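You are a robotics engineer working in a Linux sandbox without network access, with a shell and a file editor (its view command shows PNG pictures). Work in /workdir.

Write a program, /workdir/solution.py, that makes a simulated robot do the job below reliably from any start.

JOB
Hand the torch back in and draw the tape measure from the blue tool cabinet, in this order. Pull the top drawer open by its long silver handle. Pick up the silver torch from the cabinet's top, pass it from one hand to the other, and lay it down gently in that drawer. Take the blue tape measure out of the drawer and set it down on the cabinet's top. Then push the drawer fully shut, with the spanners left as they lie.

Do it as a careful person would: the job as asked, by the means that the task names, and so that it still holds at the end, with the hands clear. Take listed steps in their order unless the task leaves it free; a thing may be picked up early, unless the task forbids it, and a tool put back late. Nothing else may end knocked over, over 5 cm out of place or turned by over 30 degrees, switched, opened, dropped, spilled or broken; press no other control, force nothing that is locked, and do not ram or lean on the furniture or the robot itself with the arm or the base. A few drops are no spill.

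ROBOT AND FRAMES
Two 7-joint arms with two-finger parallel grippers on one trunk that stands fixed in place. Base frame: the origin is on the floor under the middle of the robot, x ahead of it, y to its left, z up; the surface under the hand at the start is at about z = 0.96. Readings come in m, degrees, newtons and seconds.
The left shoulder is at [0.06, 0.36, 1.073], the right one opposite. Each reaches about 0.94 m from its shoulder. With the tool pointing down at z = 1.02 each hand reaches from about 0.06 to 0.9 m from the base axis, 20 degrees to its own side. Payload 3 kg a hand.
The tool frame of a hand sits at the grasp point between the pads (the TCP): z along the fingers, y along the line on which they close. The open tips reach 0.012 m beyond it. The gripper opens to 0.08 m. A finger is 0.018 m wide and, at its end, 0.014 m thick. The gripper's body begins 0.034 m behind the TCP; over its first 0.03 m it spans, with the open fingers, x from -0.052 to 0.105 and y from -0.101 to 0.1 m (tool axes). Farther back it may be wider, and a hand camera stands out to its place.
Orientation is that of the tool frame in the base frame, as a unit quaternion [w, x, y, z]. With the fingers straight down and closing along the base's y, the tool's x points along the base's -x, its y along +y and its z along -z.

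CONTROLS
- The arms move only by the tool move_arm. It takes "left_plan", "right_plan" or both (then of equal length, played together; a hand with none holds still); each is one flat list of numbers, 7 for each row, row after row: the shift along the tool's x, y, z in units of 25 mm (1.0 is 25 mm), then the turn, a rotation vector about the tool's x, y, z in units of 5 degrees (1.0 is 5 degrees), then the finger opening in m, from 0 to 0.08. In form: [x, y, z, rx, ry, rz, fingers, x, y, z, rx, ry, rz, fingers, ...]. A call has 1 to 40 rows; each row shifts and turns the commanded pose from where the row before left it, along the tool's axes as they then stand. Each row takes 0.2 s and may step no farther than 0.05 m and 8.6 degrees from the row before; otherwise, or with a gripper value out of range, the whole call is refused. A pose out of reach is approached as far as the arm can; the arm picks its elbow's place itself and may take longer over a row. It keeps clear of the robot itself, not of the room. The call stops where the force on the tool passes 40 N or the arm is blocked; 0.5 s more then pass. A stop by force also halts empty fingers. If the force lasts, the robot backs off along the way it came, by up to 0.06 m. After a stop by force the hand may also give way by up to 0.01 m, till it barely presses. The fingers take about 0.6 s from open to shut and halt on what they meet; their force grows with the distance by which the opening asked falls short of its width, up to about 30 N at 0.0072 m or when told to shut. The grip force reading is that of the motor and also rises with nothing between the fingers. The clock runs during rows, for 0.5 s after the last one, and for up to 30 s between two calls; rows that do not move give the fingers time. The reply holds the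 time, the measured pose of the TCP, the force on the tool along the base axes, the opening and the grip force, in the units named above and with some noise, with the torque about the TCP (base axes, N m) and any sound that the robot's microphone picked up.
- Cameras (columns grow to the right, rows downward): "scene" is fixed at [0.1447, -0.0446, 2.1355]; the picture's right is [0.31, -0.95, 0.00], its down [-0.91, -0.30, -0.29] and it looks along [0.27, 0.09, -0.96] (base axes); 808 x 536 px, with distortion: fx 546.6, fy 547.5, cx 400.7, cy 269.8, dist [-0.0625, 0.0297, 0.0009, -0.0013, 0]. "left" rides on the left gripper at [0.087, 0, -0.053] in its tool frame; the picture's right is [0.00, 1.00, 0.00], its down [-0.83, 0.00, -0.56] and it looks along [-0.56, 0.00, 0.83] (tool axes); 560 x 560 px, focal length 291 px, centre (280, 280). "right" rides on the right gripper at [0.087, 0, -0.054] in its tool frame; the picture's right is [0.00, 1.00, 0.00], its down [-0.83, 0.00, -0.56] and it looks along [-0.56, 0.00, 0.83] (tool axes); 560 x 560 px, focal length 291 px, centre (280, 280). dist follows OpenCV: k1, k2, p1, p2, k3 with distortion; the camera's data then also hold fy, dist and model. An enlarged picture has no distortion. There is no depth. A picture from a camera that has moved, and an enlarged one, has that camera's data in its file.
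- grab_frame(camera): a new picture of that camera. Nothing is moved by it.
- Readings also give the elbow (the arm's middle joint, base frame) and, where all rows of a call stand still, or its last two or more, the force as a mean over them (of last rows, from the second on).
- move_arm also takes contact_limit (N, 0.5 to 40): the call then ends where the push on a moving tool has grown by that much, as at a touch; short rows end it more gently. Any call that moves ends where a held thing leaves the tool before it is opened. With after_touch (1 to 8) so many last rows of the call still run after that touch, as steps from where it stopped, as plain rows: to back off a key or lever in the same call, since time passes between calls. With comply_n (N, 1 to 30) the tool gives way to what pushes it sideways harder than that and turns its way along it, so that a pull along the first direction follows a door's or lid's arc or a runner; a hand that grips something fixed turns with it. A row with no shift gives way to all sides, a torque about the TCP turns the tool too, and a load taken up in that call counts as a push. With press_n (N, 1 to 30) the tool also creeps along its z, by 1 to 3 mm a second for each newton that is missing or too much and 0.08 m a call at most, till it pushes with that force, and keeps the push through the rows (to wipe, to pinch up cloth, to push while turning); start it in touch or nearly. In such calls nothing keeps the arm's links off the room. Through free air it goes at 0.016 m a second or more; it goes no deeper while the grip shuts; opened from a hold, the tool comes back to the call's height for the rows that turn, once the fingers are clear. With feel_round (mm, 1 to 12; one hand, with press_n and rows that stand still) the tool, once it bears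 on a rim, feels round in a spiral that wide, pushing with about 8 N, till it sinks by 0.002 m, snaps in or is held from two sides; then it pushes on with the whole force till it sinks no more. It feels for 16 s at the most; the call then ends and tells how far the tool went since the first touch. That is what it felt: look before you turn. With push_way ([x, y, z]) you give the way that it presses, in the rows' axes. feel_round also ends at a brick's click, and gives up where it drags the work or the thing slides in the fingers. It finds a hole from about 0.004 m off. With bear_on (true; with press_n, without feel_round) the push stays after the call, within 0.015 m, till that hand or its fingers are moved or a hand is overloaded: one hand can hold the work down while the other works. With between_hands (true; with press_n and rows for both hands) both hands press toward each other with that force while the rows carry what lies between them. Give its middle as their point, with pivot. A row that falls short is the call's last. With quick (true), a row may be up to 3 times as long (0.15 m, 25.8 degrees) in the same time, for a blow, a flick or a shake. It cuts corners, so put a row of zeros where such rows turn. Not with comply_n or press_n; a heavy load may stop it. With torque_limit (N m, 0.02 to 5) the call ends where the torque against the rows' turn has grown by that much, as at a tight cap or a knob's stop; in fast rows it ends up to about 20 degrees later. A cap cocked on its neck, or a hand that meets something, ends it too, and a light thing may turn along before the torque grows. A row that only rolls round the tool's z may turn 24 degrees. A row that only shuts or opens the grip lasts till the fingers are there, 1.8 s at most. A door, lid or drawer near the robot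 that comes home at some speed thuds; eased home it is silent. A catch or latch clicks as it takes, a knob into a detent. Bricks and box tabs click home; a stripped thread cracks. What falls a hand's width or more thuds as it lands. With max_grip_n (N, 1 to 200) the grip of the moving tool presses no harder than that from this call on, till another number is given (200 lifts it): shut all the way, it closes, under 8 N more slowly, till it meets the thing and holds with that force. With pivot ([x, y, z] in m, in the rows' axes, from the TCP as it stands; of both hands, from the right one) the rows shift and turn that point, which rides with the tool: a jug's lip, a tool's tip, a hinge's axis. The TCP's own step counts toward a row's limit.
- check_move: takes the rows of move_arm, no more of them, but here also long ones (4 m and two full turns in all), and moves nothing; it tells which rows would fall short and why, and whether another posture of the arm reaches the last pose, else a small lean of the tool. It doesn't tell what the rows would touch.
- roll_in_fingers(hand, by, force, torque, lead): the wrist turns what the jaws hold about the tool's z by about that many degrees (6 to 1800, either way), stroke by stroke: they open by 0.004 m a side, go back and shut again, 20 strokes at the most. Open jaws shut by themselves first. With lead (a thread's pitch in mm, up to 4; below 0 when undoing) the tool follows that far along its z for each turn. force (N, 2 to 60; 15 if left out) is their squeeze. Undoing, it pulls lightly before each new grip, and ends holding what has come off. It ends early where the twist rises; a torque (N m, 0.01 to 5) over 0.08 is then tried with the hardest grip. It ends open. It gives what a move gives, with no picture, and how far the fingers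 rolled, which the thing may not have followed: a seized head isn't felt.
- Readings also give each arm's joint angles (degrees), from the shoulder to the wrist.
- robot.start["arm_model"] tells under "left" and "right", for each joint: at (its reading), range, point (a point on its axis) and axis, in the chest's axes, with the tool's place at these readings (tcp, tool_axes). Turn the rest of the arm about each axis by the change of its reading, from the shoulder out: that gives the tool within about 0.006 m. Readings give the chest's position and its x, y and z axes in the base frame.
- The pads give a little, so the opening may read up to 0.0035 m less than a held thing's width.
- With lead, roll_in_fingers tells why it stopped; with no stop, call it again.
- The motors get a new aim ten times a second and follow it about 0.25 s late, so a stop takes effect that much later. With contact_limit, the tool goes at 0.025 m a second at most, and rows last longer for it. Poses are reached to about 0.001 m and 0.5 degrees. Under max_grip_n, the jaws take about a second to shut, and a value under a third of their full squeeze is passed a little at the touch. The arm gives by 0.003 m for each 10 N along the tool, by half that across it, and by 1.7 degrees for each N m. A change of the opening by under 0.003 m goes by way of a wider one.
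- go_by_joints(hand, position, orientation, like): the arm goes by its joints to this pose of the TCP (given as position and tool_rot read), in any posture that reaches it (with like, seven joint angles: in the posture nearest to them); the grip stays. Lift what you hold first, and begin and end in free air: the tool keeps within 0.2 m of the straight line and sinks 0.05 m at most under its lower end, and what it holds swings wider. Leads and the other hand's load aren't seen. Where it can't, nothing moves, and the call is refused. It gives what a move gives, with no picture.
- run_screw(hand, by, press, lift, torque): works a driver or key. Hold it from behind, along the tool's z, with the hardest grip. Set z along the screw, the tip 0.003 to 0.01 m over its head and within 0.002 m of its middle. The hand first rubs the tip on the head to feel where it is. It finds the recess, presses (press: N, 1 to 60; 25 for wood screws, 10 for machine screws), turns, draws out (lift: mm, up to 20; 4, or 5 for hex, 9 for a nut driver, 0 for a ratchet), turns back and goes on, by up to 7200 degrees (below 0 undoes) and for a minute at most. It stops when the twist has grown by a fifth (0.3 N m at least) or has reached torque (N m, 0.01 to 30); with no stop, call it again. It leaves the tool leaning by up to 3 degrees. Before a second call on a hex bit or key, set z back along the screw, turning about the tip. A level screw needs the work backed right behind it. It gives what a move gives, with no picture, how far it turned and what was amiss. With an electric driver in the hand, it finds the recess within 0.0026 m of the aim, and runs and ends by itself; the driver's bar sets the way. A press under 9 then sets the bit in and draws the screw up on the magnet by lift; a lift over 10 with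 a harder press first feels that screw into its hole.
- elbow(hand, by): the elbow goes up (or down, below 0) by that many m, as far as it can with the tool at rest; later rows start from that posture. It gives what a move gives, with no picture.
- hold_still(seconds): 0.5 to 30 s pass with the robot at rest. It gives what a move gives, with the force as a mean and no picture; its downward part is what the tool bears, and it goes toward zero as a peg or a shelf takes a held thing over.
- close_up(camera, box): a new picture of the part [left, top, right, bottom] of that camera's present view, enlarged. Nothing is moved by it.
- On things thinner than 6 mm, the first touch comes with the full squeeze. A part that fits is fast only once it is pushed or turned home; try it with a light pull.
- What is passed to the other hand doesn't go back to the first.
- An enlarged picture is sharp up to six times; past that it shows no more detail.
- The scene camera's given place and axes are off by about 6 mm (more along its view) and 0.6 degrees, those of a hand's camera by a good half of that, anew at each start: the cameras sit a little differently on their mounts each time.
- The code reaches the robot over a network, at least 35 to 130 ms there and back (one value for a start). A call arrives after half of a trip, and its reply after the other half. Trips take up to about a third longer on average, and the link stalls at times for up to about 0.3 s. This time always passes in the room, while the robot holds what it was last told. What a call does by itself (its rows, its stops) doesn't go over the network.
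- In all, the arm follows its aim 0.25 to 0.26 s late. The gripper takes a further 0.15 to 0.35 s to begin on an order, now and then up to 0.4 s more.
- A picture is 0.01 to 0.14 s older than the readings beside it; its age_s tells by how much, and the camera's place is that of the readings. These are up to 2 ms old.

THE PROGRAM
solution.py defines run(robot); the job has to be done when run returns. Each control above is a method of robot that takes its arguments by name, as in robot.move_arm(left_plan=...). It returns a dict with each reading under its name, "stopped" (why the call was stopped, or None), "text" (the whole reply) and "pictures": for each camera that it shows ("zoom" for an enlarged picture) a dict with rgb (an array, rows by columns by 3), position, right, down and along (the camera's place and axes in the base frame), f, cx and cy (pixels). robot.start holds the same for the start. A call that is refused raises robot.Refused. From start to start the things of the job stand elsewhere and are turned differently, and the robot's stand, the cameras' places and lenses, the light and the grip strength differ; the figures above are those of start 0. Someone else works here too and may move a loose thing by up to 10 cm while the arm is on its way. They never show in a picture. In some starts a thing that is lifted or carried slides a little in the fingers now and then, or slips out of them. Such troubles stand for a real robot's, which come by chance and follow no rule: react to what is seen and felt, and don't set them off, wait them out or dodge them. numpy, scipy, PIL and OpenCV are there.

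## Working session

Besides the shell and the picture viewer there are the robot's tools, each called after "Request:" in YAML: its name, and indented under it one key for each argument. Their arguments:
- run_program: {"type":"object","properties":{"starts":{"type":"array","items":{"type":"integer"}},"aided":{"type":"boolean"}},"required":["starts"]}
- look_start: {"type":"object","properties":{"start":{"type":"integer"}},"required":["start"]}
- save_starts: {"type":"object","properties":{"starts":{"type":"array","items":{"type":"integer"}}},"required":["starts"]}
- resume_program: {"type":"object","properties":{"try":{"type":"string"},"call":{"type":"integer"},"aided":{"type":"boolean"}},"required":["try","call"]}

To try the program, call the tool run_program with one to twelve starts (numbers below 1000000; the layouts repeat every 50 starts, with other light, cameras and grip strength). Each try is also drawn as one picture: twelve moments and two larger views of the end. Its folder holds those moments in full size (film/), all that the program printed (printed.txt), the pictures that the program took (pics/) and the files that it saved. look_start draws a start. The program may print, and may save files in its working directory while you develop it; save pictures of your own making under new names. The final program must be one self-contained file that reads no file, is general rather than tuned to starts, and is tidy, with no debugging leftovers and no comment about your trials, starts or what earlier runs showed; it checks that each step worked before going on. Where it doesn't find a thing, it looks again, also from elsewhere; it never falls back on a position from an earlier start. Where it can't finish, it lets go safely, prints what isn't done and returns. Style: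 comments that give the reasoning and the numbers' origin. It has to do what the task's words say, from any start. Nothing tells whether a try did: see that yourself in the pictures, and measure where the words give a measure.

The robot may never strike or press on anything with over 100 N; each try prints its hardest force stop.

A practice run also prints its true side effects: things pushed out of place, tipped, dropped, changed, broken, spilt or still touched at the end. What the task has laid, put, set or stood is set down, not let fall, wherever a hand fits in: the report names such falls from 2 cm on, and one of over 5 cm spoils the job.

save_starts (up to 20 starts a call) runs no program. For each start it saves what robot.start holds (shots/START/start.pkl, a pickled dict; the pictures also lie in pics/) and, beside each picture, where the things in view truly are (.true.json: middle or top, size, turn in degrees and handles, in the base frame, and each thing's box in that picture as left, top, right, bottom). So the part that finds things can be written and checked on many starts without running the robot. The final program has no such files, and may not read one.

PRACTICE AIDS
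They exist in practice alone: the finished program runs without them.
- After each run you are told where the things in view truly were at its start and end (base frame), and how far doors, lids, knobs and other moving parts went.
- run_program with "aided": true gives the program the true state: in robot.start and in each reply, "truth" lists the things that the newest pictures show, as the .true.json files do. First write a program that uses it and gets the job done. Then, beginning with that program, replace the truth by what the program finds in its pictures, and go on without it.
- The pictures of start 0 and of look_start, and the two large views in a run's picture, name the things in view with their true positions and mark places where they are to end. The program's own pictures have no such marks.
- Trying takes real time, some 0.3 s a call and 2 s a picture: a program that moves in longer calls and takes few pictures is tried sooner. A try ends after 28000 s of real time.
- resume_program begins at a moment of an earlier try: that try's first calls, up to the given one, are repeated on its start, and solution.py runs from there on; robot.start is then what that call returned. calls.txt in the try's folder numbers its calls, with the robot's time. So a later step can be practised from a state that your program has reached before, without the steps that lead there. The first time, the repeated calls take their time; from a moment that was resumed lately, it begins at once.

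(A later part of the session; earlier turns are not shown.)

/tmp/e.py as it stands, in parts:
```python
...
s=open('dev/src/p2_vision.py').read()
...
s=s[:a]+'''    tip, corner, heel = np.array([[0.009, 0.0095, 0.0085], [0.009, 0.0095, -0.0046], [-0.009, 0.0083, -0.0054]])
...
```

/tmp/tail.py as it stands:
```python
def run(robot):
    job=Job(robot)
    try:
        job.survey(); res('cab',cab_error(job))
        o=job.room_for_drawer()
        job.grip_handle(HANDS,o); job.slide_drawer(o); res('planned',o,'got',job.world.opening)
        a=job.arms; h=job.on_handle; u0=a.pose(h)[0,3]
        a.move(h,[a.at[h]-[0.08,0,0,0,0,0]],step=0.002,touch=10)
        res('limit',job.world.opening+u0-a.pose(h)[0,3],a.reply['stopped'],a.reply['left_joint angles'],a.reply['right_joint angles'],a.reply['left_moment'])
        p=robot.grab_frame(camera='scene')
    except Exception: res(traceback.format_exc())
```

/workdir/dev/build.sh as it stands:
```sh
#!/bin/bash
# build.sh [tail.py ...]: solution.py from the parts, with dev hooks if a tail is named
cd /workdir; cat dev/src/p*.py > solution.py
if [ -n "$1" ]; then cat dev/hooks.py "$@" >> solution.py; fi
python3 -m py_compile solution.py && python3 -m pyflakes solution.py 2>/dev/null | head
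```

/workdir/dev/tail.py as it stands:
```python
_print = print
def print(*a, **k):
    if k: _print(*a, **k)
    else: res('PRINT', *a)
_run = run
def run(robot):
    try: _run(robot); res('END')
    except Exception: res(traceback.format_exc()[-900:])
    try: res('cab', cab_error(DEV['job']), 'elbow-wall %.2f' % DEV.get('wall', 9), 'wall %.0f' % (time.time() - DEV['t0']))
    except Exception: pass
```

Request:
run_program:
  starts: [34391,63525,28534,47198]
  aided: true

```text
start 34391: the program ran to its end; ended at 524 s after 255 calls; force stops 0; side effects: none; picture: runs/058_start34391/film.png
truly, at the start (base frame, m): top tool cabinet drawer middle [0.621, -0.09, 0.872], slid to 0.0 (shut 0.0, open 0.375); torch middle [0.653, 0.166, 0.982], turned 138.0 degrees; tool cabinet top top [0.72, -0.09, 0.96], turned -90.0 degrees; oil can middle [0.551, -0.28, 1.053], turned -80.0 degrees; measuring jug middle [0.85, -0.33, 1.032], turned -60.0 degrees
truly, at the end (base frame, m): top tool cabinet drawer middle [0.621, -0.09, 0.872], slid to -0.0 (shut 0.0, open 0.375); torch middle [0.685, 0.01, 0.868], turned -169.0 degrees; tape measure middle [0.676, -0.093, 0.993], turned 92.0 degrees; tool cabinet top top [0.72, -0.09, 0.96], turned -90.0 degrees; polisher switch middle [0.515, -0.77, 0.933], turned to 0.0 degrees (shut 0.0, open 90.0)
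truly, parts that move: top tool cabinet drawer slides from 0 (shut) to 375 (open) mm: 0 at the start, 0 to 306.2 on the way, -0 at the end; polisher switch turns from 0 (shut) to 90 (open) degrees: 0 at the start, 0 to 0 on the way, 0 at the end; second tool cabinet drawer slides from 0 (shut) to 375 (open) mm: 0 at the start, 0 to 0 on the way, 0 at the end; third tool cabinet drawer slides from 0 (shut) to 375 (open) mm: 0 at the start, 0 to 0 on the way, 0 at the end; fourth tool cabinet drawer slides from 0 (shut) to 375 (open) mm: 0 at the start, 0 to 0 on the way, 0 at the end; vice jaw slides from 0 (shut) to 80 (open) mm: 0 at the start, 0 to 0 on the way, 0 at the end

start 63525: the program ran to its end; ended at 439 s after 220 calls; force stops 0; side effects: none; picture: runs/058_start63525/film.png
truly, at the start (base frame, m): top tool cabinet drawer middle [0.571, 0.01, 0.872], slid to 0.0 (shut 0.0, open 0.375); torch middle [0.592, 0.175, 0.982], turned -44.0 degrees; tool cabinet top top [0.67, 0.01, 0.96], turned -90.0 degrees; oil can middle [0.537, -0.18, 1.053], turned -80.0 degrees; measuring jug middle [0.8, -0.23, 1.032], turned -60.0 degrees
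truly, at the end (base frame, m): top tool cabinet drawer middle [0.571, 0.01, 0.872], slid to 0.0 (shut 0.0, open 0.375); torch middle [0.629, 0.104, 0.872], turned -165.0 degrees; tape measure middle [0.623, 0.004, 0.993], turned -23.0 degrees; tool cabinet top top [0.67, 0.01, 0.96], turned -90.0 degrees; polisher switch middle [0.465, -0.67, 0.933], turned to 0.0 degrees (shut 0.0, open 90.0)
truly, parts that move: top tool cabinet drawer slides from 0 (shut) to 375 (open) mm: 0 at the start, 0 to 280.5 on the way, 0 at the end; polisher switch turns from 0 (shut) to 90 (open) degrees: 0 at the start, 0 to 0 on the way, 0 at the end

start 28534: the program ran to its end; ended at 614 s after 276 calls; force stops 0; side effects: none; picture: runs/058_start28534/film.png
truly, at the start (base frame, m): top tool cabinet drawer middle [0.621, 0.01, 0.872], slid to 0.0 (shut 0.0, open 0.375); torch middle [0.687, 0.297, 0.982], turned 19.0 degrees; tool cabinet top top [0.72, 0.01, 0.96], turned -90.0 degrees; oil can middle [0.598, -0.18, 1.053], turned -80.0 degrees
truly, at the end (base frame, m): top tool cabinet drawer middle [0.621, 0.01, 0.872], slid to 0.0 (shut 0.0, open 0.375); torch middle [0.691, 0.098, 0.872], turned -177.0 degrees; tape measure middle [0.676, 0.023, 0.993], turned 17.0 degrees; tool cabinet top top [0.72, 0.01, 0.96], turned -90.0 degrees; polisher switch middle [0.515, -0.67, 0.933], turned to 0.0 degrees (shut 0.0, open 90.0)
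truly, parts that move: top tool cabinet drawer slides from 0 (shut) to 375 (open) mm: 0 at the start, 0 to 336.6 on the way, 0 at the end; polisher switch turns from 0 (shut) to 90 (open) degrees: 0 at the start, 0 to 0 on the way, 0 at the end; vice screw bar turns from 0 (shut) to 200 (open) degrees: 0 at the start, 0 to 0 on the way, 0 at the end; vice jaw slides from 0 (shut) to 80 (open) mm: 0 at the start, 0 to 0 on the way, 0 at the end

start 47198: the program ran to its end; ended at 155 s after 81 calls; force stops 0; side effects: none; picture: runs/058_start47198/film.png
truly, at the start (base frame, m): top tool cabinet drawer middle [0.503, 0.446, 0.872], slid to 0.0 (shut 0.0, open 0.375); torch middle [0.525, 0.728, 0.982], turned -103.0 degrees; tool cabinet top top [0.573, 0.516, 0.96], turned -45.0 degrees; oil can middle [0.614, 0.333, 1.053], turned -35.0 degrees
truly, at the end (base frame, m): top tool cabinet drawer middle [0.422, 0.366, 0.872], slid to 0.1138 (shut 0.0, open 0.375); torch middle [0.525, 0.728, 0.982], turned -103.0 degrees; tool cabinet top top [0.573, 0.516, 0.96], turned -45.0 degrees
truly, parts that move: top tool cabinet drawer slides from 0 (shut) to 375 (open) mm: 0 at the start, 0 to 113.8 on the way, 113.8 at the end; second tool cabinet drawer slides from 0 (shut) to 375 (open) mm: 0 at the start, 0 to 0 on the way, 0 at the end; third tool cabinet drawer slides from 0 (shut) to 375 (open) mm: 0 at the start, 0 to 0 on the way, 0 at the end
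```

```bash
cd /workdir; dev/sm 58 | cut -c1-150; dev/build.sh dev/tail.py; python3 -c "
import random; r=random.SystemRandom(); s=[r.randrange(1000,100000) for _ in range(12)]; print(s,[x%50 for x in s])"
```

```text
== 058_start28534
   PRINT Could not open the drawer: injected after slide_drawer.
   open 0.330 depth 0.036 lat -0.247 yaw 7 err [2. 2.]
   PRINT Could not pass the torch on and lay it in the drawer: injected after pass_torch.
   open 0.330 depth 0.036 lat -0.247 yaw 7 err [2. 2.]
   PRINT Could not set the tape measure on the top: injected after pick_up.
   PRINT Could not shut the drawer: injected after grip_handle.
== 058_start34391
   PRINT Could not open the drawer: injected after slide_drawer.
   open 0.306 depth 0.038 lat -0.033 yaw 90 err [1. -2.]
   PRINT Could not pass the torch on and lay it in the drawer: injected after pass_torch.
   #98 inhand [0. -2. 6.4] yaw 1.5 tilt 162 M [-0.07, -
   open 0.306 depth 0.038 lat -0.033 yaw 90 err [-0. -2.]
   PRINT Could not set the tape measure on the top: injected after pick_up.
   PRINT Could not shut the drawer: injected after grip_handle.
   cab [-1.48 3.7 -0.03] elbow-wall 0.17 wall 369
== 058_start47198
   PRINT Could not open the drawer: injected after slide_drawer.
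   open 0.114 depth -0.013 lat 0.083 yaw 138 err [-3. 0.] spanners 0
   PRINT Could not pass the torch on and lay it in the drawer: the drawer has room to come out only 0.11 m, too little to lay the torch in.
   open 0.114 depth -0.013 lat 0.083 yaw 138 err [-3. -0.] spanners 0
   PRINT Could not pass the torch on and lay it in the drawer: the drawer has room to come out only 0.11 m, too little to lay the torch in.
   PRINT Not done: pass the torch on and lay it in the drawer; set the tape measure on the top; shut the drawer.
== 058_start63525
   PRINT Could not open the drawer: injected after slide_drawer.
   open 0.280 depth -0.166 lat -0.252 yaw -30 err [-1. -3.]
   PRINT Could not pass the torch on and lay it in the drawer: injected after pass_torch.
   open 0.280 depth -0.166 lat -0.252 yaw -30 err [-1. -3.]
   PRINT Could not set the tape measure on the top: injected after pick_up.
   PRINT Could not shut the drawer: injected after grip_handle.
   cab [1.39 4.71 0.18] elbow-wall 0.31 wall 288
[16428, 51916, 54760, 49693, 95204, 38403, 67202, 95005, 72492, 78424, 35204, 50311] [28, 16, 10, 43, 4, 3, 2, 5, 42, 24, 4, 11]
```

```bash
cd /workdir; dev/build.sh; grep -cE "truth|pickle|injected|DEV" solution.py; md5sum solution.py; tail -32 solution.py; cat > dev/draw.py <<'E'
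import random,os,re
used={int(re.sub(r'.*start','',d)) for d in os.listdir('/workdir/runs') if 'start' in d}|{int(d) for d in os.listdir('/workdir/shots')}
r=random.SystemRandom(); s=[]
while len(s)<12:
    x=r.randrange(100000,1000000)
    if x not in used and x not in s: s.append(x)
print(s,[x%50 for x in s])
E
python3 dev/draw.py
```

```text
0
a10e382ac285932e0543400cd085d032  solution.py
                    self.park(OTHER[hand])
                    self.set_on_top(hand)
        except Dropped as why:
            self.after_drop(why)
        for hand in HANDS:
            self.park(hand)

    def attempt(self, name, step):
        """Whether the step got done.  Begun anew from parked hands, it may find other grasps and paths."""
        for _ in range(2):
            try:
                step()
                return True
            except (Stuck, self.arms.robot.Refused) as why:
                print(f"Could not {name}: {why}.")
                self.let_go()
        return False


def run(robot):
    job = Job(robot)
    to_do = [("open the drawer", job.open_drawer), ("pass the torch on and lay it in the drawer", job.hand_in_torch),
             ("set the tape measure on the top", job.draw_tape), ("shut the drawer", job.shut_drawer)]
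    try:
        # Till the cabinet has been found the hands stay high and empty, so there is nothing to let go of.
        job.survey()
        while to_do and job.attempt(*to_do[0]):
            del to_do[0]
    except (Stuck, robot.Refused) as why:
        print(f"Stopped: {why}.")
    if to_do:
        print(f"Not done: {'; '.join(name for name, _ in to_do)}.")
[485762, 193184, 709315, 871357, 453845, 337900, 550761, 572557, 786075, 281610, 558020, 320408] [12, 34, 15, 7, 45, 0, 11, 7, 25, 10, 20, 8]
```

Request:
run_program:
  starts: [485762,193184,709315,871357,453845,337900,550761,572557,786075,281610,558020,320408]

```text
start 485762: the program ran to its end; ended at 309 s after 152 calls; force stops 0; side effects: none; picture: runs/059_start485762/film.png
truly, at the start (base frame, m): top tool cabinet drawer middle [0.671, 0.06, 0.872], slid to 0.0 (shut 0.0, open 0.375); torch middle [0.737, 0.165, 0.982], turned 156.0 degrees; tool cabinet top top [0.77, 0.06, 0.96], turned -90.0 degrees; oil can middle [0.72, -0.13, 1.053], turned -80.0 degrees; measuring jug middle [0.9, -0.18, 1.032], turned -60.0 degrees
truly, at the end (base frame, m): top tool cabinet drawer middle [0.671, 0.06, 0.872], slid to -0.0 (shut 0.0, open 0.375); torch middle [0.765, 0.153, 0.87], turned 5.0 degrees; tape measure middle [0.723, 0.059, 0.993], turned 58.0 degrees; tool cabinet top top [0.77, 0.06, 0.96], turned -90.0 degrees; polisher switch middle [0.565, -0.62, 0.933], turned to 0.0 degrees (shut 0.0, open 90.0)
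truly, parts that move: top tool cabinet drawer slides from 0 (shut) to 375 (open) mm: 0 at the start, 0 to 352.6 on the way, -0 at the end; polisher switch turns from 0 (shut) to 90 (open) degrees: 0 at the start, 0 to 0 on the way, 0 at the end
Dropped: the torch slipped out of the left hand.

start 193184: the program ran to its end; ended at 471 s after 225 calls; force stops 0; side effects: none; picture: runs/059_start193184/film.png
truly, at the start (base frame, m): top tool cabinet drawer middle [0.621, 0.01, 0.872], slid to 0.0 (shut 0.0, open 0.375); torch middle [0.687, 0.297, 0.982], turned 18.0 degrees; tool cabinet top top [0.72, 0.01, 0.96], turned -90.0 degrees; oil can middle [0.598, -0.18, 1.053], turned -80.0 degrees; measuring jug middle [0.85, -0.23, 1.032], turned -60.0 degrees
truly, at the end (base frame, m): top tool cabinet drawer middle [0.621, 0.01, 0.872], slid to -0.0 (shut 0.0, open 0.375); torch middle [0.701, 0.102, 0.873], turned 176.0 degrees; tape measure middle [0.674, 0.031, 0.993], turned -24.0 degrees; tool cabinet top top [0.72, 0.01, 0.96], turned -90.0 degrees; polisher switch middle [0.515, -0.67, 0.933], turned to 0.0 degrees (shut 0.0, open 90.0)
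truly, parts that move: top tool cabinet drawer slides from 0 (shut) to 375 (open) mm: 0 at the start, 0 to 336.7 on the way, -0 at the end; vice screw bar turns from 0 (shut) to 200 (open) degrees: 0 at the start, 0 to 0 on the way, 0 at the end; vice jaw slides from 0 (shut) to 80 (open) mm: 0 at the start, 0 to 0 on the way, 0 at the end; polisher switch turns from 0 (shut) to 90 (open) degrees: 0 at the start, 0 to 0 on the way, 0 at the end
Dropped: the torch slipped out of the left hand.
Dropped: the tape slipped out of the right hand.

start 709315: the program ran to its end; ended at 382 s after 197 calls; force stops 0; side effects: none; picture: runs/059_start709315/film.png
truly, at the start (base frame, m): top tool cabinet drawer middle [0.621, -0.04, 0.872], slid to 0.0 (shut 0.0, open 0.375); torch middle [0.873, 0.17, 0.982], turned 115.0 degrees; tool cabinet top top [0.72, -0.04, 0.96], turned -90.0 degrees; oil can middle [0.67, -0.23, 1.053], turned -80.0 degrees; measuring jug middle [0.85, -0.28, 1.032], turned -60.0 degrees
truly, at the end (base frame, m): top tool cabinet drawer middle [0.621, -0.04, 0.872], slid to -0.0 (shut 0.0, open 0.375); torch middle [0.673, 0.053, 0.87], turned -176.0 degrees; tape measure middle [0.674, -0.042, 0.993], turned 70.0 degrees; tool cabinet top top [0.72, -0.04, 0.96], turned -90.0 degrees; polisher switch middle [0.515, -0.72, 0.933], turned to 0.0 degrees (shut 0.0, open 90.0)
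truly, parts that move: top tool cabinet drawer slides from 0 (shut) to 375 (open) mm: 0 at the start, 0 to 307.7 on the way, -0 at the end; polisher switch turns from 0 (shut) to 90 (open) degrees: 0 at the start, 0 to 0 on the way, 0 at the end; vice screw bar turns from 0 (shut) to 200 (open) degrees: 0 at the start, 0 to 0 on the way, 0 at the end
Dropped: the torch slipped out of the right hand.
Dropped: the tape slipped out of the left hand.

start 871357: the program ran to its end; ended at 348 s after 164 calls; force stops 0; side effects: none; picture: runs/059_start871357/film.png
truly, at the start (base frame, m): top tool cabinet drawer middle [0.621, 0.01, 0.872], slid to 0.0 (shut 0.0, open 0.375); torch middle [0.767, 0.26, 0.982], turned -28.0 degrees; tool cabinet top top [0.72, 0.01, 0.96], turned -90.0 degrees; oil can middle [0.62, -0.114, 1.053], turned -80.0 degrees; measuring jug middle [0.85, -0.23, 1.032], turned -60.0 degrees
truly, at the end (base frame, m): top tool cabinet drawer middle [0.621, 0.01, 0.872], slid to 0.0 (shut 0.0, open 0.375); torch middle [0.697, 0.11, 0.871], turned -175.0 degrees; tape measure middle [0.674, 0.081, 0.993], turned -41.0 degrees; tool cabinet top top [0.72, 0.01, 0.96], turned -90.0 degrees; polisher switch middle [0.515, -0.67, 0.933], turned to 0.0 degrees (shut 0.0, open 90.0)
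truly, parts that move: top tool cabinet drawer slides from 0 (shut) to 375 (open) mm: 0 at the start, 0 to 323.7 on the way, 0 at the end; polisher switch turns from 0 (shut) to 90 (open) degrees: 0 at the start, 0 to 0 on the way, 0 at the end; vice screw bar turns from 0 (shut) to 200 (open) degrees: 0 at the start, 0 to 0 on the way, 0 at the end; vice jaw slides from 0 (shut) to 80 (open) mm: 0 at the start, 0 to 0 on the way, 0 at the end; polisher mop turns from 0 (shut) to 360 (open) degrees: 0 at the start, 0 to 0 on the way, 0 at the end
Dropped: the tape slipped out of the left hand.

start 453845: the program ran to its end; ended at 262 s after 126 calls; force stops 0; side effects: none; picture: runs/059_start453845/film.png
truly, at the start (base frame, m): top tool cabinet drawer middle [0.621, 0.01, 0.872], slid to 0.0 (shut 0.0, open 0.375); torch middle [0.667, 0.065, 0.982], turned -168.0 degrees; tool cabinet top top [0.72, 0.01, 0.96], turned -90.0 degrees; oil can middle [0.62, -0.22, 1.053], turned -80.0 degrees; measuring jug middle [0.85, -0.23, 1.032], turned -60.0 degrees
truly, at the end (base frame, m): top tool cabinet drawer middle [0.621, 0.01, 0.872], slid to 0.0 (shut 0.0, open 0.375); torch middle [0.628, -0.075, 0.87], turned -174.0 degrees; tape measure middle [0.672, 0.008, 0.993], turned -50.0 degrees; tool cabinet top top [0.72, 0.01, 0.96], turned -90.0 degrees; polisher switch middle [0.515, -0.67, 0.933], turned to 0.0 degrees (shut 0.0, open 90.0)
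truly, parts that move: top tool cabinet drawer slides from 0 (shut) to 375 (open) mm: 0 at the start, 0 to 328.4 on the way, 0 at the end; polisher switch turns from 0 (shut) to 90 (open) degrees: 0 at the start, 0 to 0 on the way, 0 at the end

start 337900: the program ran to its end; ended at 442 s after 207 calls; force stops 0; side effects: none; picture: runs/059_start337900/film.png
truly, at the start (base frame, m): top tool cabinet drawer middle [0.571, 0.01, 0.872], slid to 0.0 (shut 0.0, open 0.375); torch middle [0.739, 0.178, 0.982], turned -106.0 degrees; tool cabinet top top [0.67, 0.01, 0.96], turned -90.0 degrees; oil can middle [0.57, -0.23, 1.053], turned -80.0 degrees; measuring jug middle [0.8, -0.23, 1.032], turned -60.0 degrees
truly, at the end (base frame, m): top tool cabinet drawer middle [0.571, 0.01, 0.872], slid to 0.0 (shut 0.0, open 0.375); torch middle [0.622, 0.109, 0.872], turned 12.0 degrees; tape measure middle [0.624, 0.01, 0.976], turned 90.0 degrees; tool cabinet top top [0.67, 0.01, 0.96], turned -90.0 degrees; polisher switch middle [0.465, -0.67, 0.933], turned to 0.0 degrees (shut 0.0, open 90.0)
truly, parts that move: top tool cabinet drawer slides from 0 (shut) to 375 (open) mm: 0 at the start, 0 to 288.1 on the way, 0 at the end; polisher switch turns from 0 (shut) to 90 (open) degrees: 0 at the start, 0 to 0 on the way, 0 at the end; second tool cabinet drawer slides from 0 (shut) to 375 (open) mm: 0 at the start, 0 to 0 on the way, 0 at the end; third tool cabinet drawer slides from 0 (shut) to 375 (open) mm: 0 at the start, 0 to 0 on the way, 0 at the end; fourth tool cabinet drawer slides from 0 (shut) to 375 (open) mm: 0 at the start, 0 to 0 on the way, 0 at the end; vice screw bar turns from 0 (shut) to 200 (open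) degrees: 0 at the start, 0 to 0 on the way, 0 at the end; vice jaw slides from 0 (shut) to 80 (open) mm: 0 at the start, 0 to 0 on the way, 0 at the end
Dropped: the tape slipped out of the right hand.

start 550761: the program ran to its end; ended at 272 s after 129 calls; force stops 0; side effects: none; picture: runs/059_start550761/film.png
truly, at the start (base frame, m): top tool cabinet drawer middle [0.571, 0.01, 0.872], slid to 0.0 (shut 0.0, open 0.375); torch middle [0.537, 0.186, 0.982], turned 43.0 degrees; tool cabinet top top [0.67, 0.01, 0.96], turned -90.0 degrees; oil can middle [0.614, -0.18, 1.053], turned -80.0 degrees; measuring jug middle [0.8, -0.23, 1.032], turned -60.0 degrees
truly, at the end (base frame, m): top tool cabinet drawer middle [0.571, 0.01, 0.872], slid to 0.0 (shut 0.0, open 0.375); torch middle [0.615, 0.1, 0.872], turned -9.0 degrees; tape measure middle [0.625, 0.009, 0.993], turned -157.0 degrees; tool cabinet top top [0.67, 0.01, 0.96], turned -90.0 degrees; polisher switch middle [0.465, -0.67, 0.933], turned to 0.0 degrees (shut 0.0, open 90.0)
truly, parts that move: top tool cabinet drawer slides from 0 (shut) to 375 (open) mm: 0 at the start, 0 to 277.3 on the way, 0 at the end; vice screw bar turns from 0 (shut) to 200 (open) degrees: 0 at the start, 0 to 0 on the way, 0 at the end; vice jaw slides from 0 (shut) to 80 (open) mm: 0 at the start, 0 to 0 on the way, 0 at the end; polisher switch turns from 0 (shut) to 90 (open) degrees: 0 at the start, 0 to 0 on the way, 0 at the end

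start 572557: the program ran to its end; ended at 257 s after 124 calls; force stops 0; side effects: none; picture: runs/059_start572557/film.png
truly, at the start (base frame, m): top tool cabinet drawer middle [0.621, 0.01, 0.872], slid to 0.0 (shut 0.0, open 0.375); torch middle [0.767, 0.26, 0.982], turned -28.0 degrees; tool cabinet top top [0.72, 0.01, 0.96], turned -90.0 degrees; oil can middle [0.62, -0.114, 1.053], turned -80.0 degrees; measuring jug middle [0.85, -0.23, 1.032], turned -60.0 degrees
truly, at the end (base frame, m): top tool cabinet drawer middle [0.621, 0.01, 0.872], slid to 0.0001 (shut 0.0, open 0.375); torch middle [0.695, 0.116, 0.871], turned -175.0 degrees; tape measure middle [0.674, 0.075, 0.993], turned -40.0 degrees; tool cabinet top top [0.72, 0.01, 0.96], turned -90.0 degrees; polisher switch middle [0.515, -0.67, 0.933], turned to 0.0 degrees (shut 0.0, open 90.0)
truly, parts that move: top tool cabinet drawer slides from 0 (shut) to 375 (open) mm: 0 at the start, 0 to 327.4 on the way, 0.1 at the end; second tool cabinet drawer slides from 0 (shut) to 375 (open) mm: 0 at the start, 0 to 0 on the way, 0 at the end; third tool cabinet drawer slides from 0 (shut) to 375 (open) mm: 0 at the start, 0 to 0 on the way, 0 at the end; fourth tool cabinet drawer slides from 0 (shut) to 375 (open) mm: 0 at the start, 0 to 0 on the way, 0 at the end; vice jaw slides from 0 (shut) to 80 (open) mm: 0 at the start, 0 to 0 on the way, 0 at the end; polisher mop turns from 0 (shut) to 360 (open) degrees: 0 at the start, 0 to 0 on the way, 0 at the end; polisher switch turns from 0 (shut) to 90 (open) degrees: 0 at the start, 0 to 0 on the way, 0 at the end

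start 786075: the program ran to its end; ended at 261 s after 128 calls; force stops 0; side effects: none; picture: runs/059_start786075/film.png
truly, at the start (base frame, m): top tool cabinet drawer middle [0.571, 0.01, 0.872], slid to 0.0 (shut 0.0, open 0.375); torch middle [0.592, 0.175, 0.982], turned -44.0 degrees; tool cabinet top top [0.67, 0.01, 0.96], turned -90.0 degrees; oil can middle [0.537, -0.18, 1.053], turned -80.0 degrees; measuring jug middle [0.8, -0.23, 1.032], turned -60.0 degrees
truly, at the end (base frame, m): top tool cabinet drawer middle [0.571, 0.01, 0.872], slid to -0.0 (shut 0.0, open 0.375); torch middle [0.618, 0.098, 0.872], turned 19.0 degrees; tape measure middle [0.625, 0.006, 0.993], turned -32.0 degrees; tool cabinet top top [0.67, 0.01, 0.96], turned -90.0 degrees; polisher switch middle [0.465, -0.67, 0.933], turned to 0.0 degrees (shut 0.0, open 90.0)
truly, parts that move: top tool cabinet drawer slides from 0 (shut) to 375 (open) mm: 0 at the start, 0 to 276.9 on the way, -0 at the end; polisher switch turns from 0 (shut) to 90 (open) degrees: 0 at the start, 0 to 0 on the way, 0 at the end

start 281610: the program ran to its end; ended at 309 s after 156 calls; force stops 0; side effects: none; picture: runs/059_start281610/film.png
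truly, at the start (base frame, m): top tool cabinet drawer middle [0.571, -0.04, 0.872], slid to 0.0 (shut 0.0, open 0.375); torch middle [0.669, 0.054, 0.982], turned -93.0 degrees; tool cabinet top top [0.67, -0.04, 0.96], turned -90.0 degrees; oil can middle [0.57, -0.285, 1.053], turned -80.0 degrees; measuring jug middle [0.8, -0.28, 1.032], turned -60.0 degrees
truly, at the end (base frame, m): top tool cabinet drawer middle [0.571, -0.04, 0.872], slid to 0.0 (shut 0.0, open 0.375); torch middle [0.607, 0.048, 0.868], turned 20.0 degrees; tape measure middle [0.624, -0.041, 0.993], turned 155.0 degrees; tool cabinet top top [0.67, -0.04, 0.96], turned -90.0 degrees; polisher switch middle [0.465, -0.72, 0.933], turned to 0.0 degrees (shut 0.0, open 90.0)
truly, parts that move: top tool cabinet drawer slides from 0 (shut) to 375 (open) mm: 0 at the start, 0 to 258.7 on the way, 0 at the end; vice screw bar turns from 0 (shut) to 200 (open) degrees: 0 at the start, 0 to 0 on the way, 0 at the end; vice jaw slides from 0 (shut) to 80 (open) mm: 0 at the start, 0 to 0 on the way, 0 at the end; polisher switch turns from 0 (shut) to 90 (open) degrees: 0 at the start, 0 to 0 on the way, 0 at the end
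Dropped: the torch slipped out of the right hand.

start 558020: the program ran to its end; ended at 346 s after 166 calls; force stops 0; side effects: none; picture: runs/059_start558020/film.png
truly, at the start (base frame, m): top tool cabinet drawer middle [0.621, -0.04, 0.872], slid to 0.0 (shut 0.0, open 0.375); torch middle [0.603, 0.101, 0.982], turned 46.0 degrees; tool cabinet top top [0.72, -0.04, 0.96], turned -90.0 degrees; oil can middle [0.62, -0.19, 1.053], turned -80.0 degrees; measuring jug middle [0.85, -0.28, 1.032], turned -60.0 degrees
truly, at the end (base frame, m): top tool cabinet drawer middle [0.621, -0.04, 0.872], slid to 0.0 (shut 0.0, open 0.375); torch middle [0.68, 0.045, 0.87], turned 6.0 degrees; tape measure middle [0.662, -0.016, 0.976], turned 166.0 degrees; tool cabinet top top [0.72, -0.04, 0.96], turned -90.0 degrees; polisher switch middle [0.515, -0.72, 0.933], turned to 0.0 degrees (shut 0.0, open 90.0)
truly, parts that move: top tool cabinet drawer slides from 0 (shut) to 375 (open) mm: 0 at the start, 0 to 306 on the way, 0 at the end; polisher switch turns from 0 (shut) to 90 (open) degrees: 0 at the start, 0 to 0 on the way, 0 at the end
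Dropped: the tape slipped out of the left hand.

start 320408: the program ran to its end; ended at 346 s after 154 calls; force stops 0; side effects: none; picture: runs/059_start320408/film.png
truly, at the start (base frame, m): top tool cabinet drawer middle [0.571, 0.06, 0.872], slid to -0.0 (shut 0.0, open 0.375); torch middle [0.764, 0.035, 0.982], turned -119.0 degrees; tool cabinet top top [0.67, 0.06, 0.96], turned -90.0 degrees; oil can middle [0.57, -0.178, 1.053], turned -80.0 degrees; measuring jug middle [0.8, -0.18, 1.032], turned -60.0 degrees
truly, at the end (base frame, m): top tool cabinet drawer middle [0.571, 0.06, 0.872], slid to -0.0 (shut 0.0, open 0.375); torch middle [0.619, 0.149, 0.872], turned 21.0 degrees; tape measure middle [0.618, 0.057, 0.993], turned 61.0 degrees; tool cabinet top top [0.67, 0.06, 0.96], turned -90.0 degrees; polisher switch middle [0.465, -0.62, 0.933], turned to 0.0 degrees (shut 0.0, open 90.0)
truly, parts that move: top tool cabinet drawer slides from 0 (shut) to 375 (open) mm: -0 at the start, -0 to 281.8 on the way, -0 at the end; polisher switch turns from 0 (shut) to 90 (open) degrees: 0 at the start, 0 to 0 on the way, 0 at the end
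```

View /workdir/runs/059_start337900/film.png

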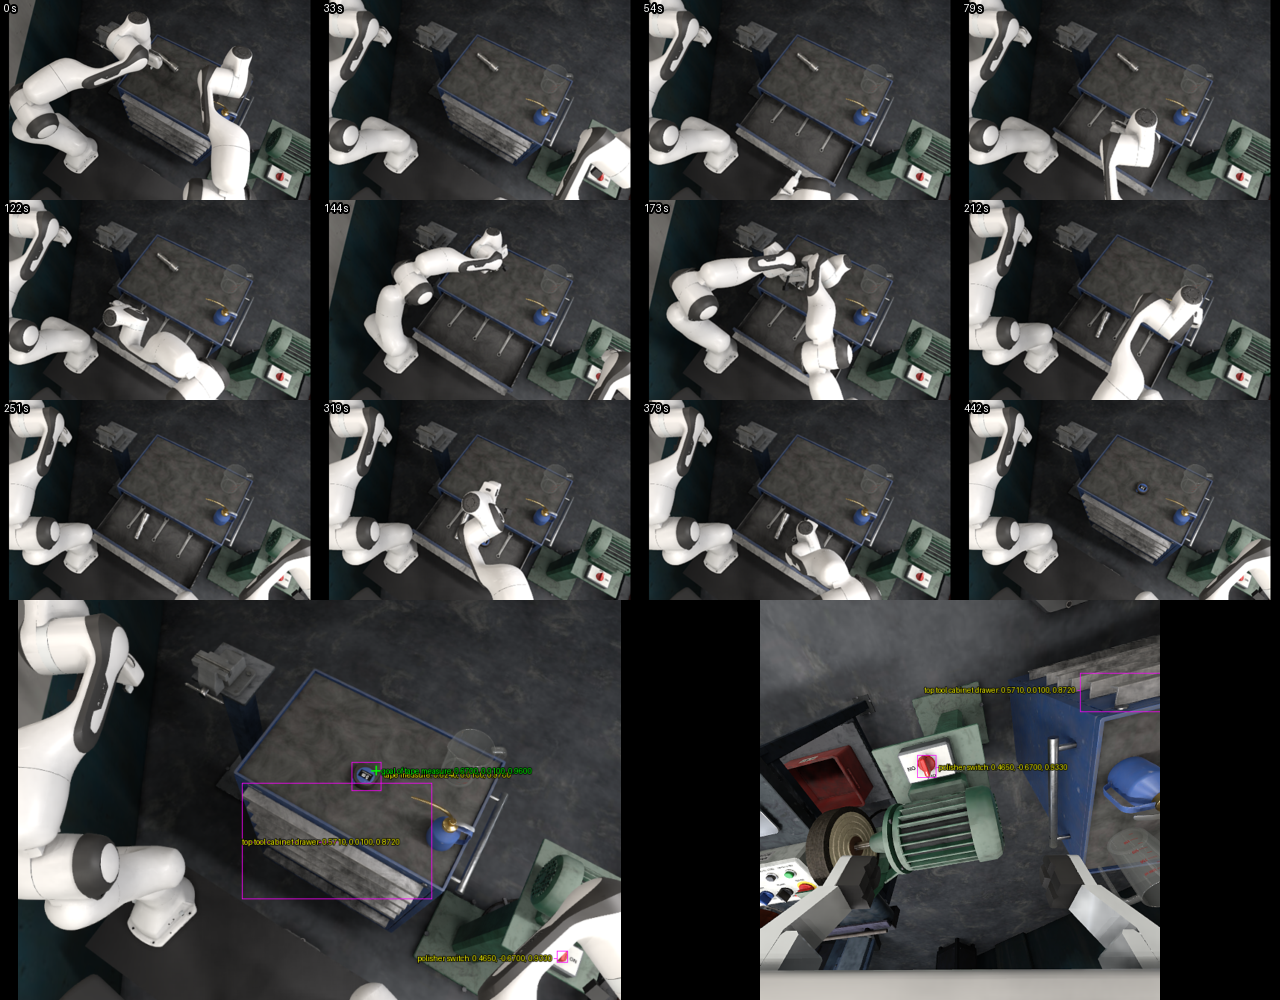

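View /workdir/runs/059_start709315/film.png

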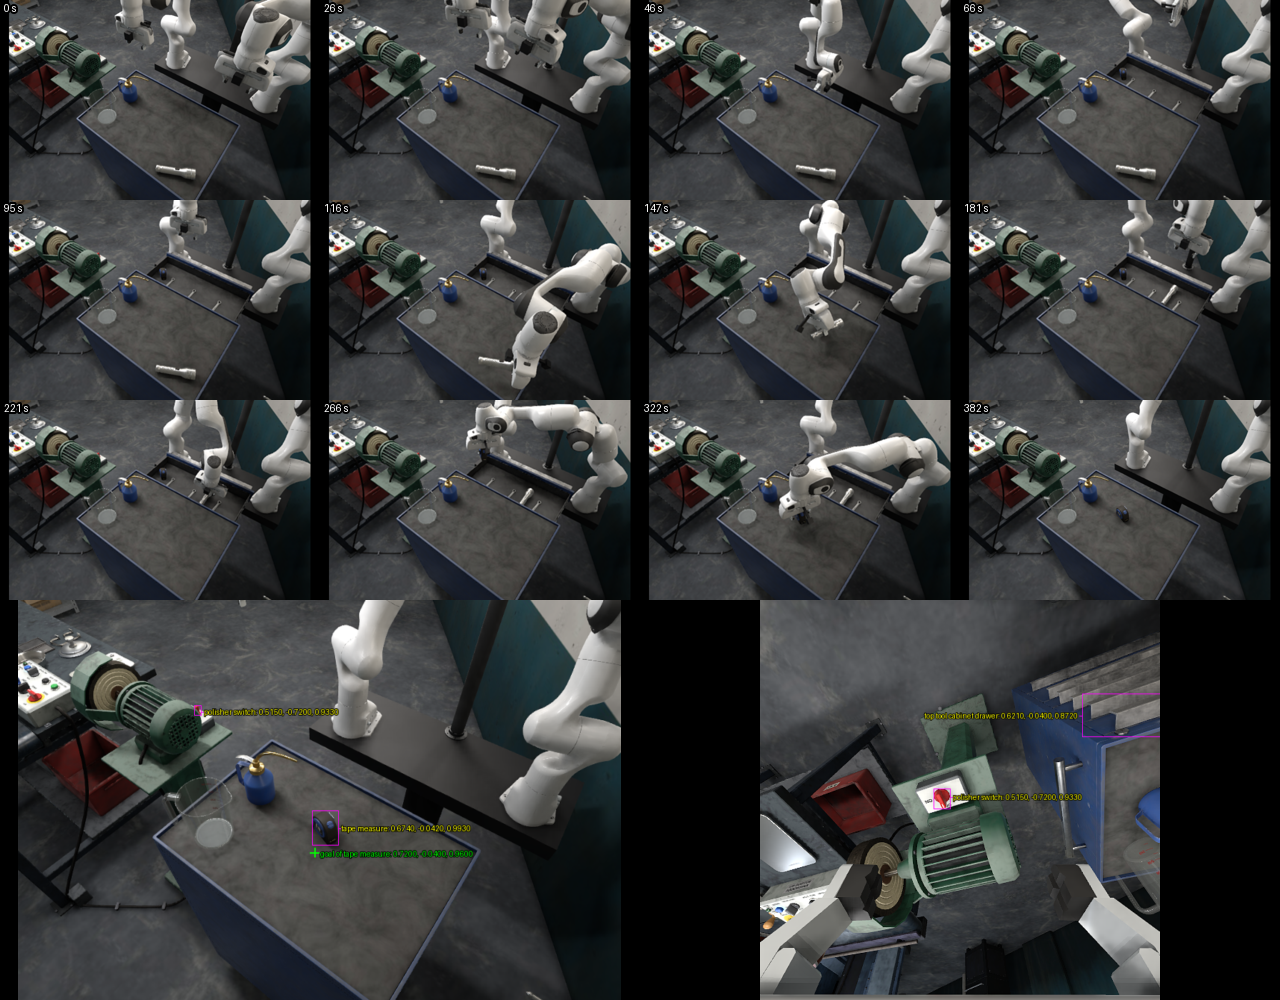

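```bash
cd /workdir; cp solution.py dev/solution_a10e382a.py; cat runs/059_*/printed.txt | sort | uniq -c; md5sum solution.py runs/059_start320408/solution.py; awk 'length>120' solution.py | wc -l; grep -n "^import\|^from" solution.py
```

```text
      3 Dropped: the tape slipped out of the left hand.
      2 Dropped: the tape slipped out of the right hand.
      2 Dropped: the torch slipped out of the left hand.
      2 Dropped: the torch slipped out of the right hand.
a10e382ac285932e0543400cd085d032  solution.py
a10e382ac285932e0543400cd085d032  runs/059_start320408/solution.py
0
12:import copy
13:from collections import namedtuple
14:from itertools import islice
16:import cv2
17:import numpy as np
18:from scipy.spatial.transform import Rotation
```

```bash
cd /workdir && md5sum solution.py dev/solution_a10e382a.py && python3 -m py_compile solution.py && wc -l solution.py && grep -nE "open\(|pickle|\.json|truth|imwrite|np\.load|np\.save" solution.py; ls runs | tail -15
```

```text
a10e382ac285932e0543400cd085d032  solution.py
a10e382ac285932e0543400cd085d032  dev/solution_a10e382a.py
1891 solution.py
058_start34391
058_start47198
058_start63525
059_start193184
059_start281610
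059_start320408
059_start337900
059_start453845
059_start485762
059_start550761
059_start558020
059_start572557
059_start709315
059_start786075
059_start871357
```

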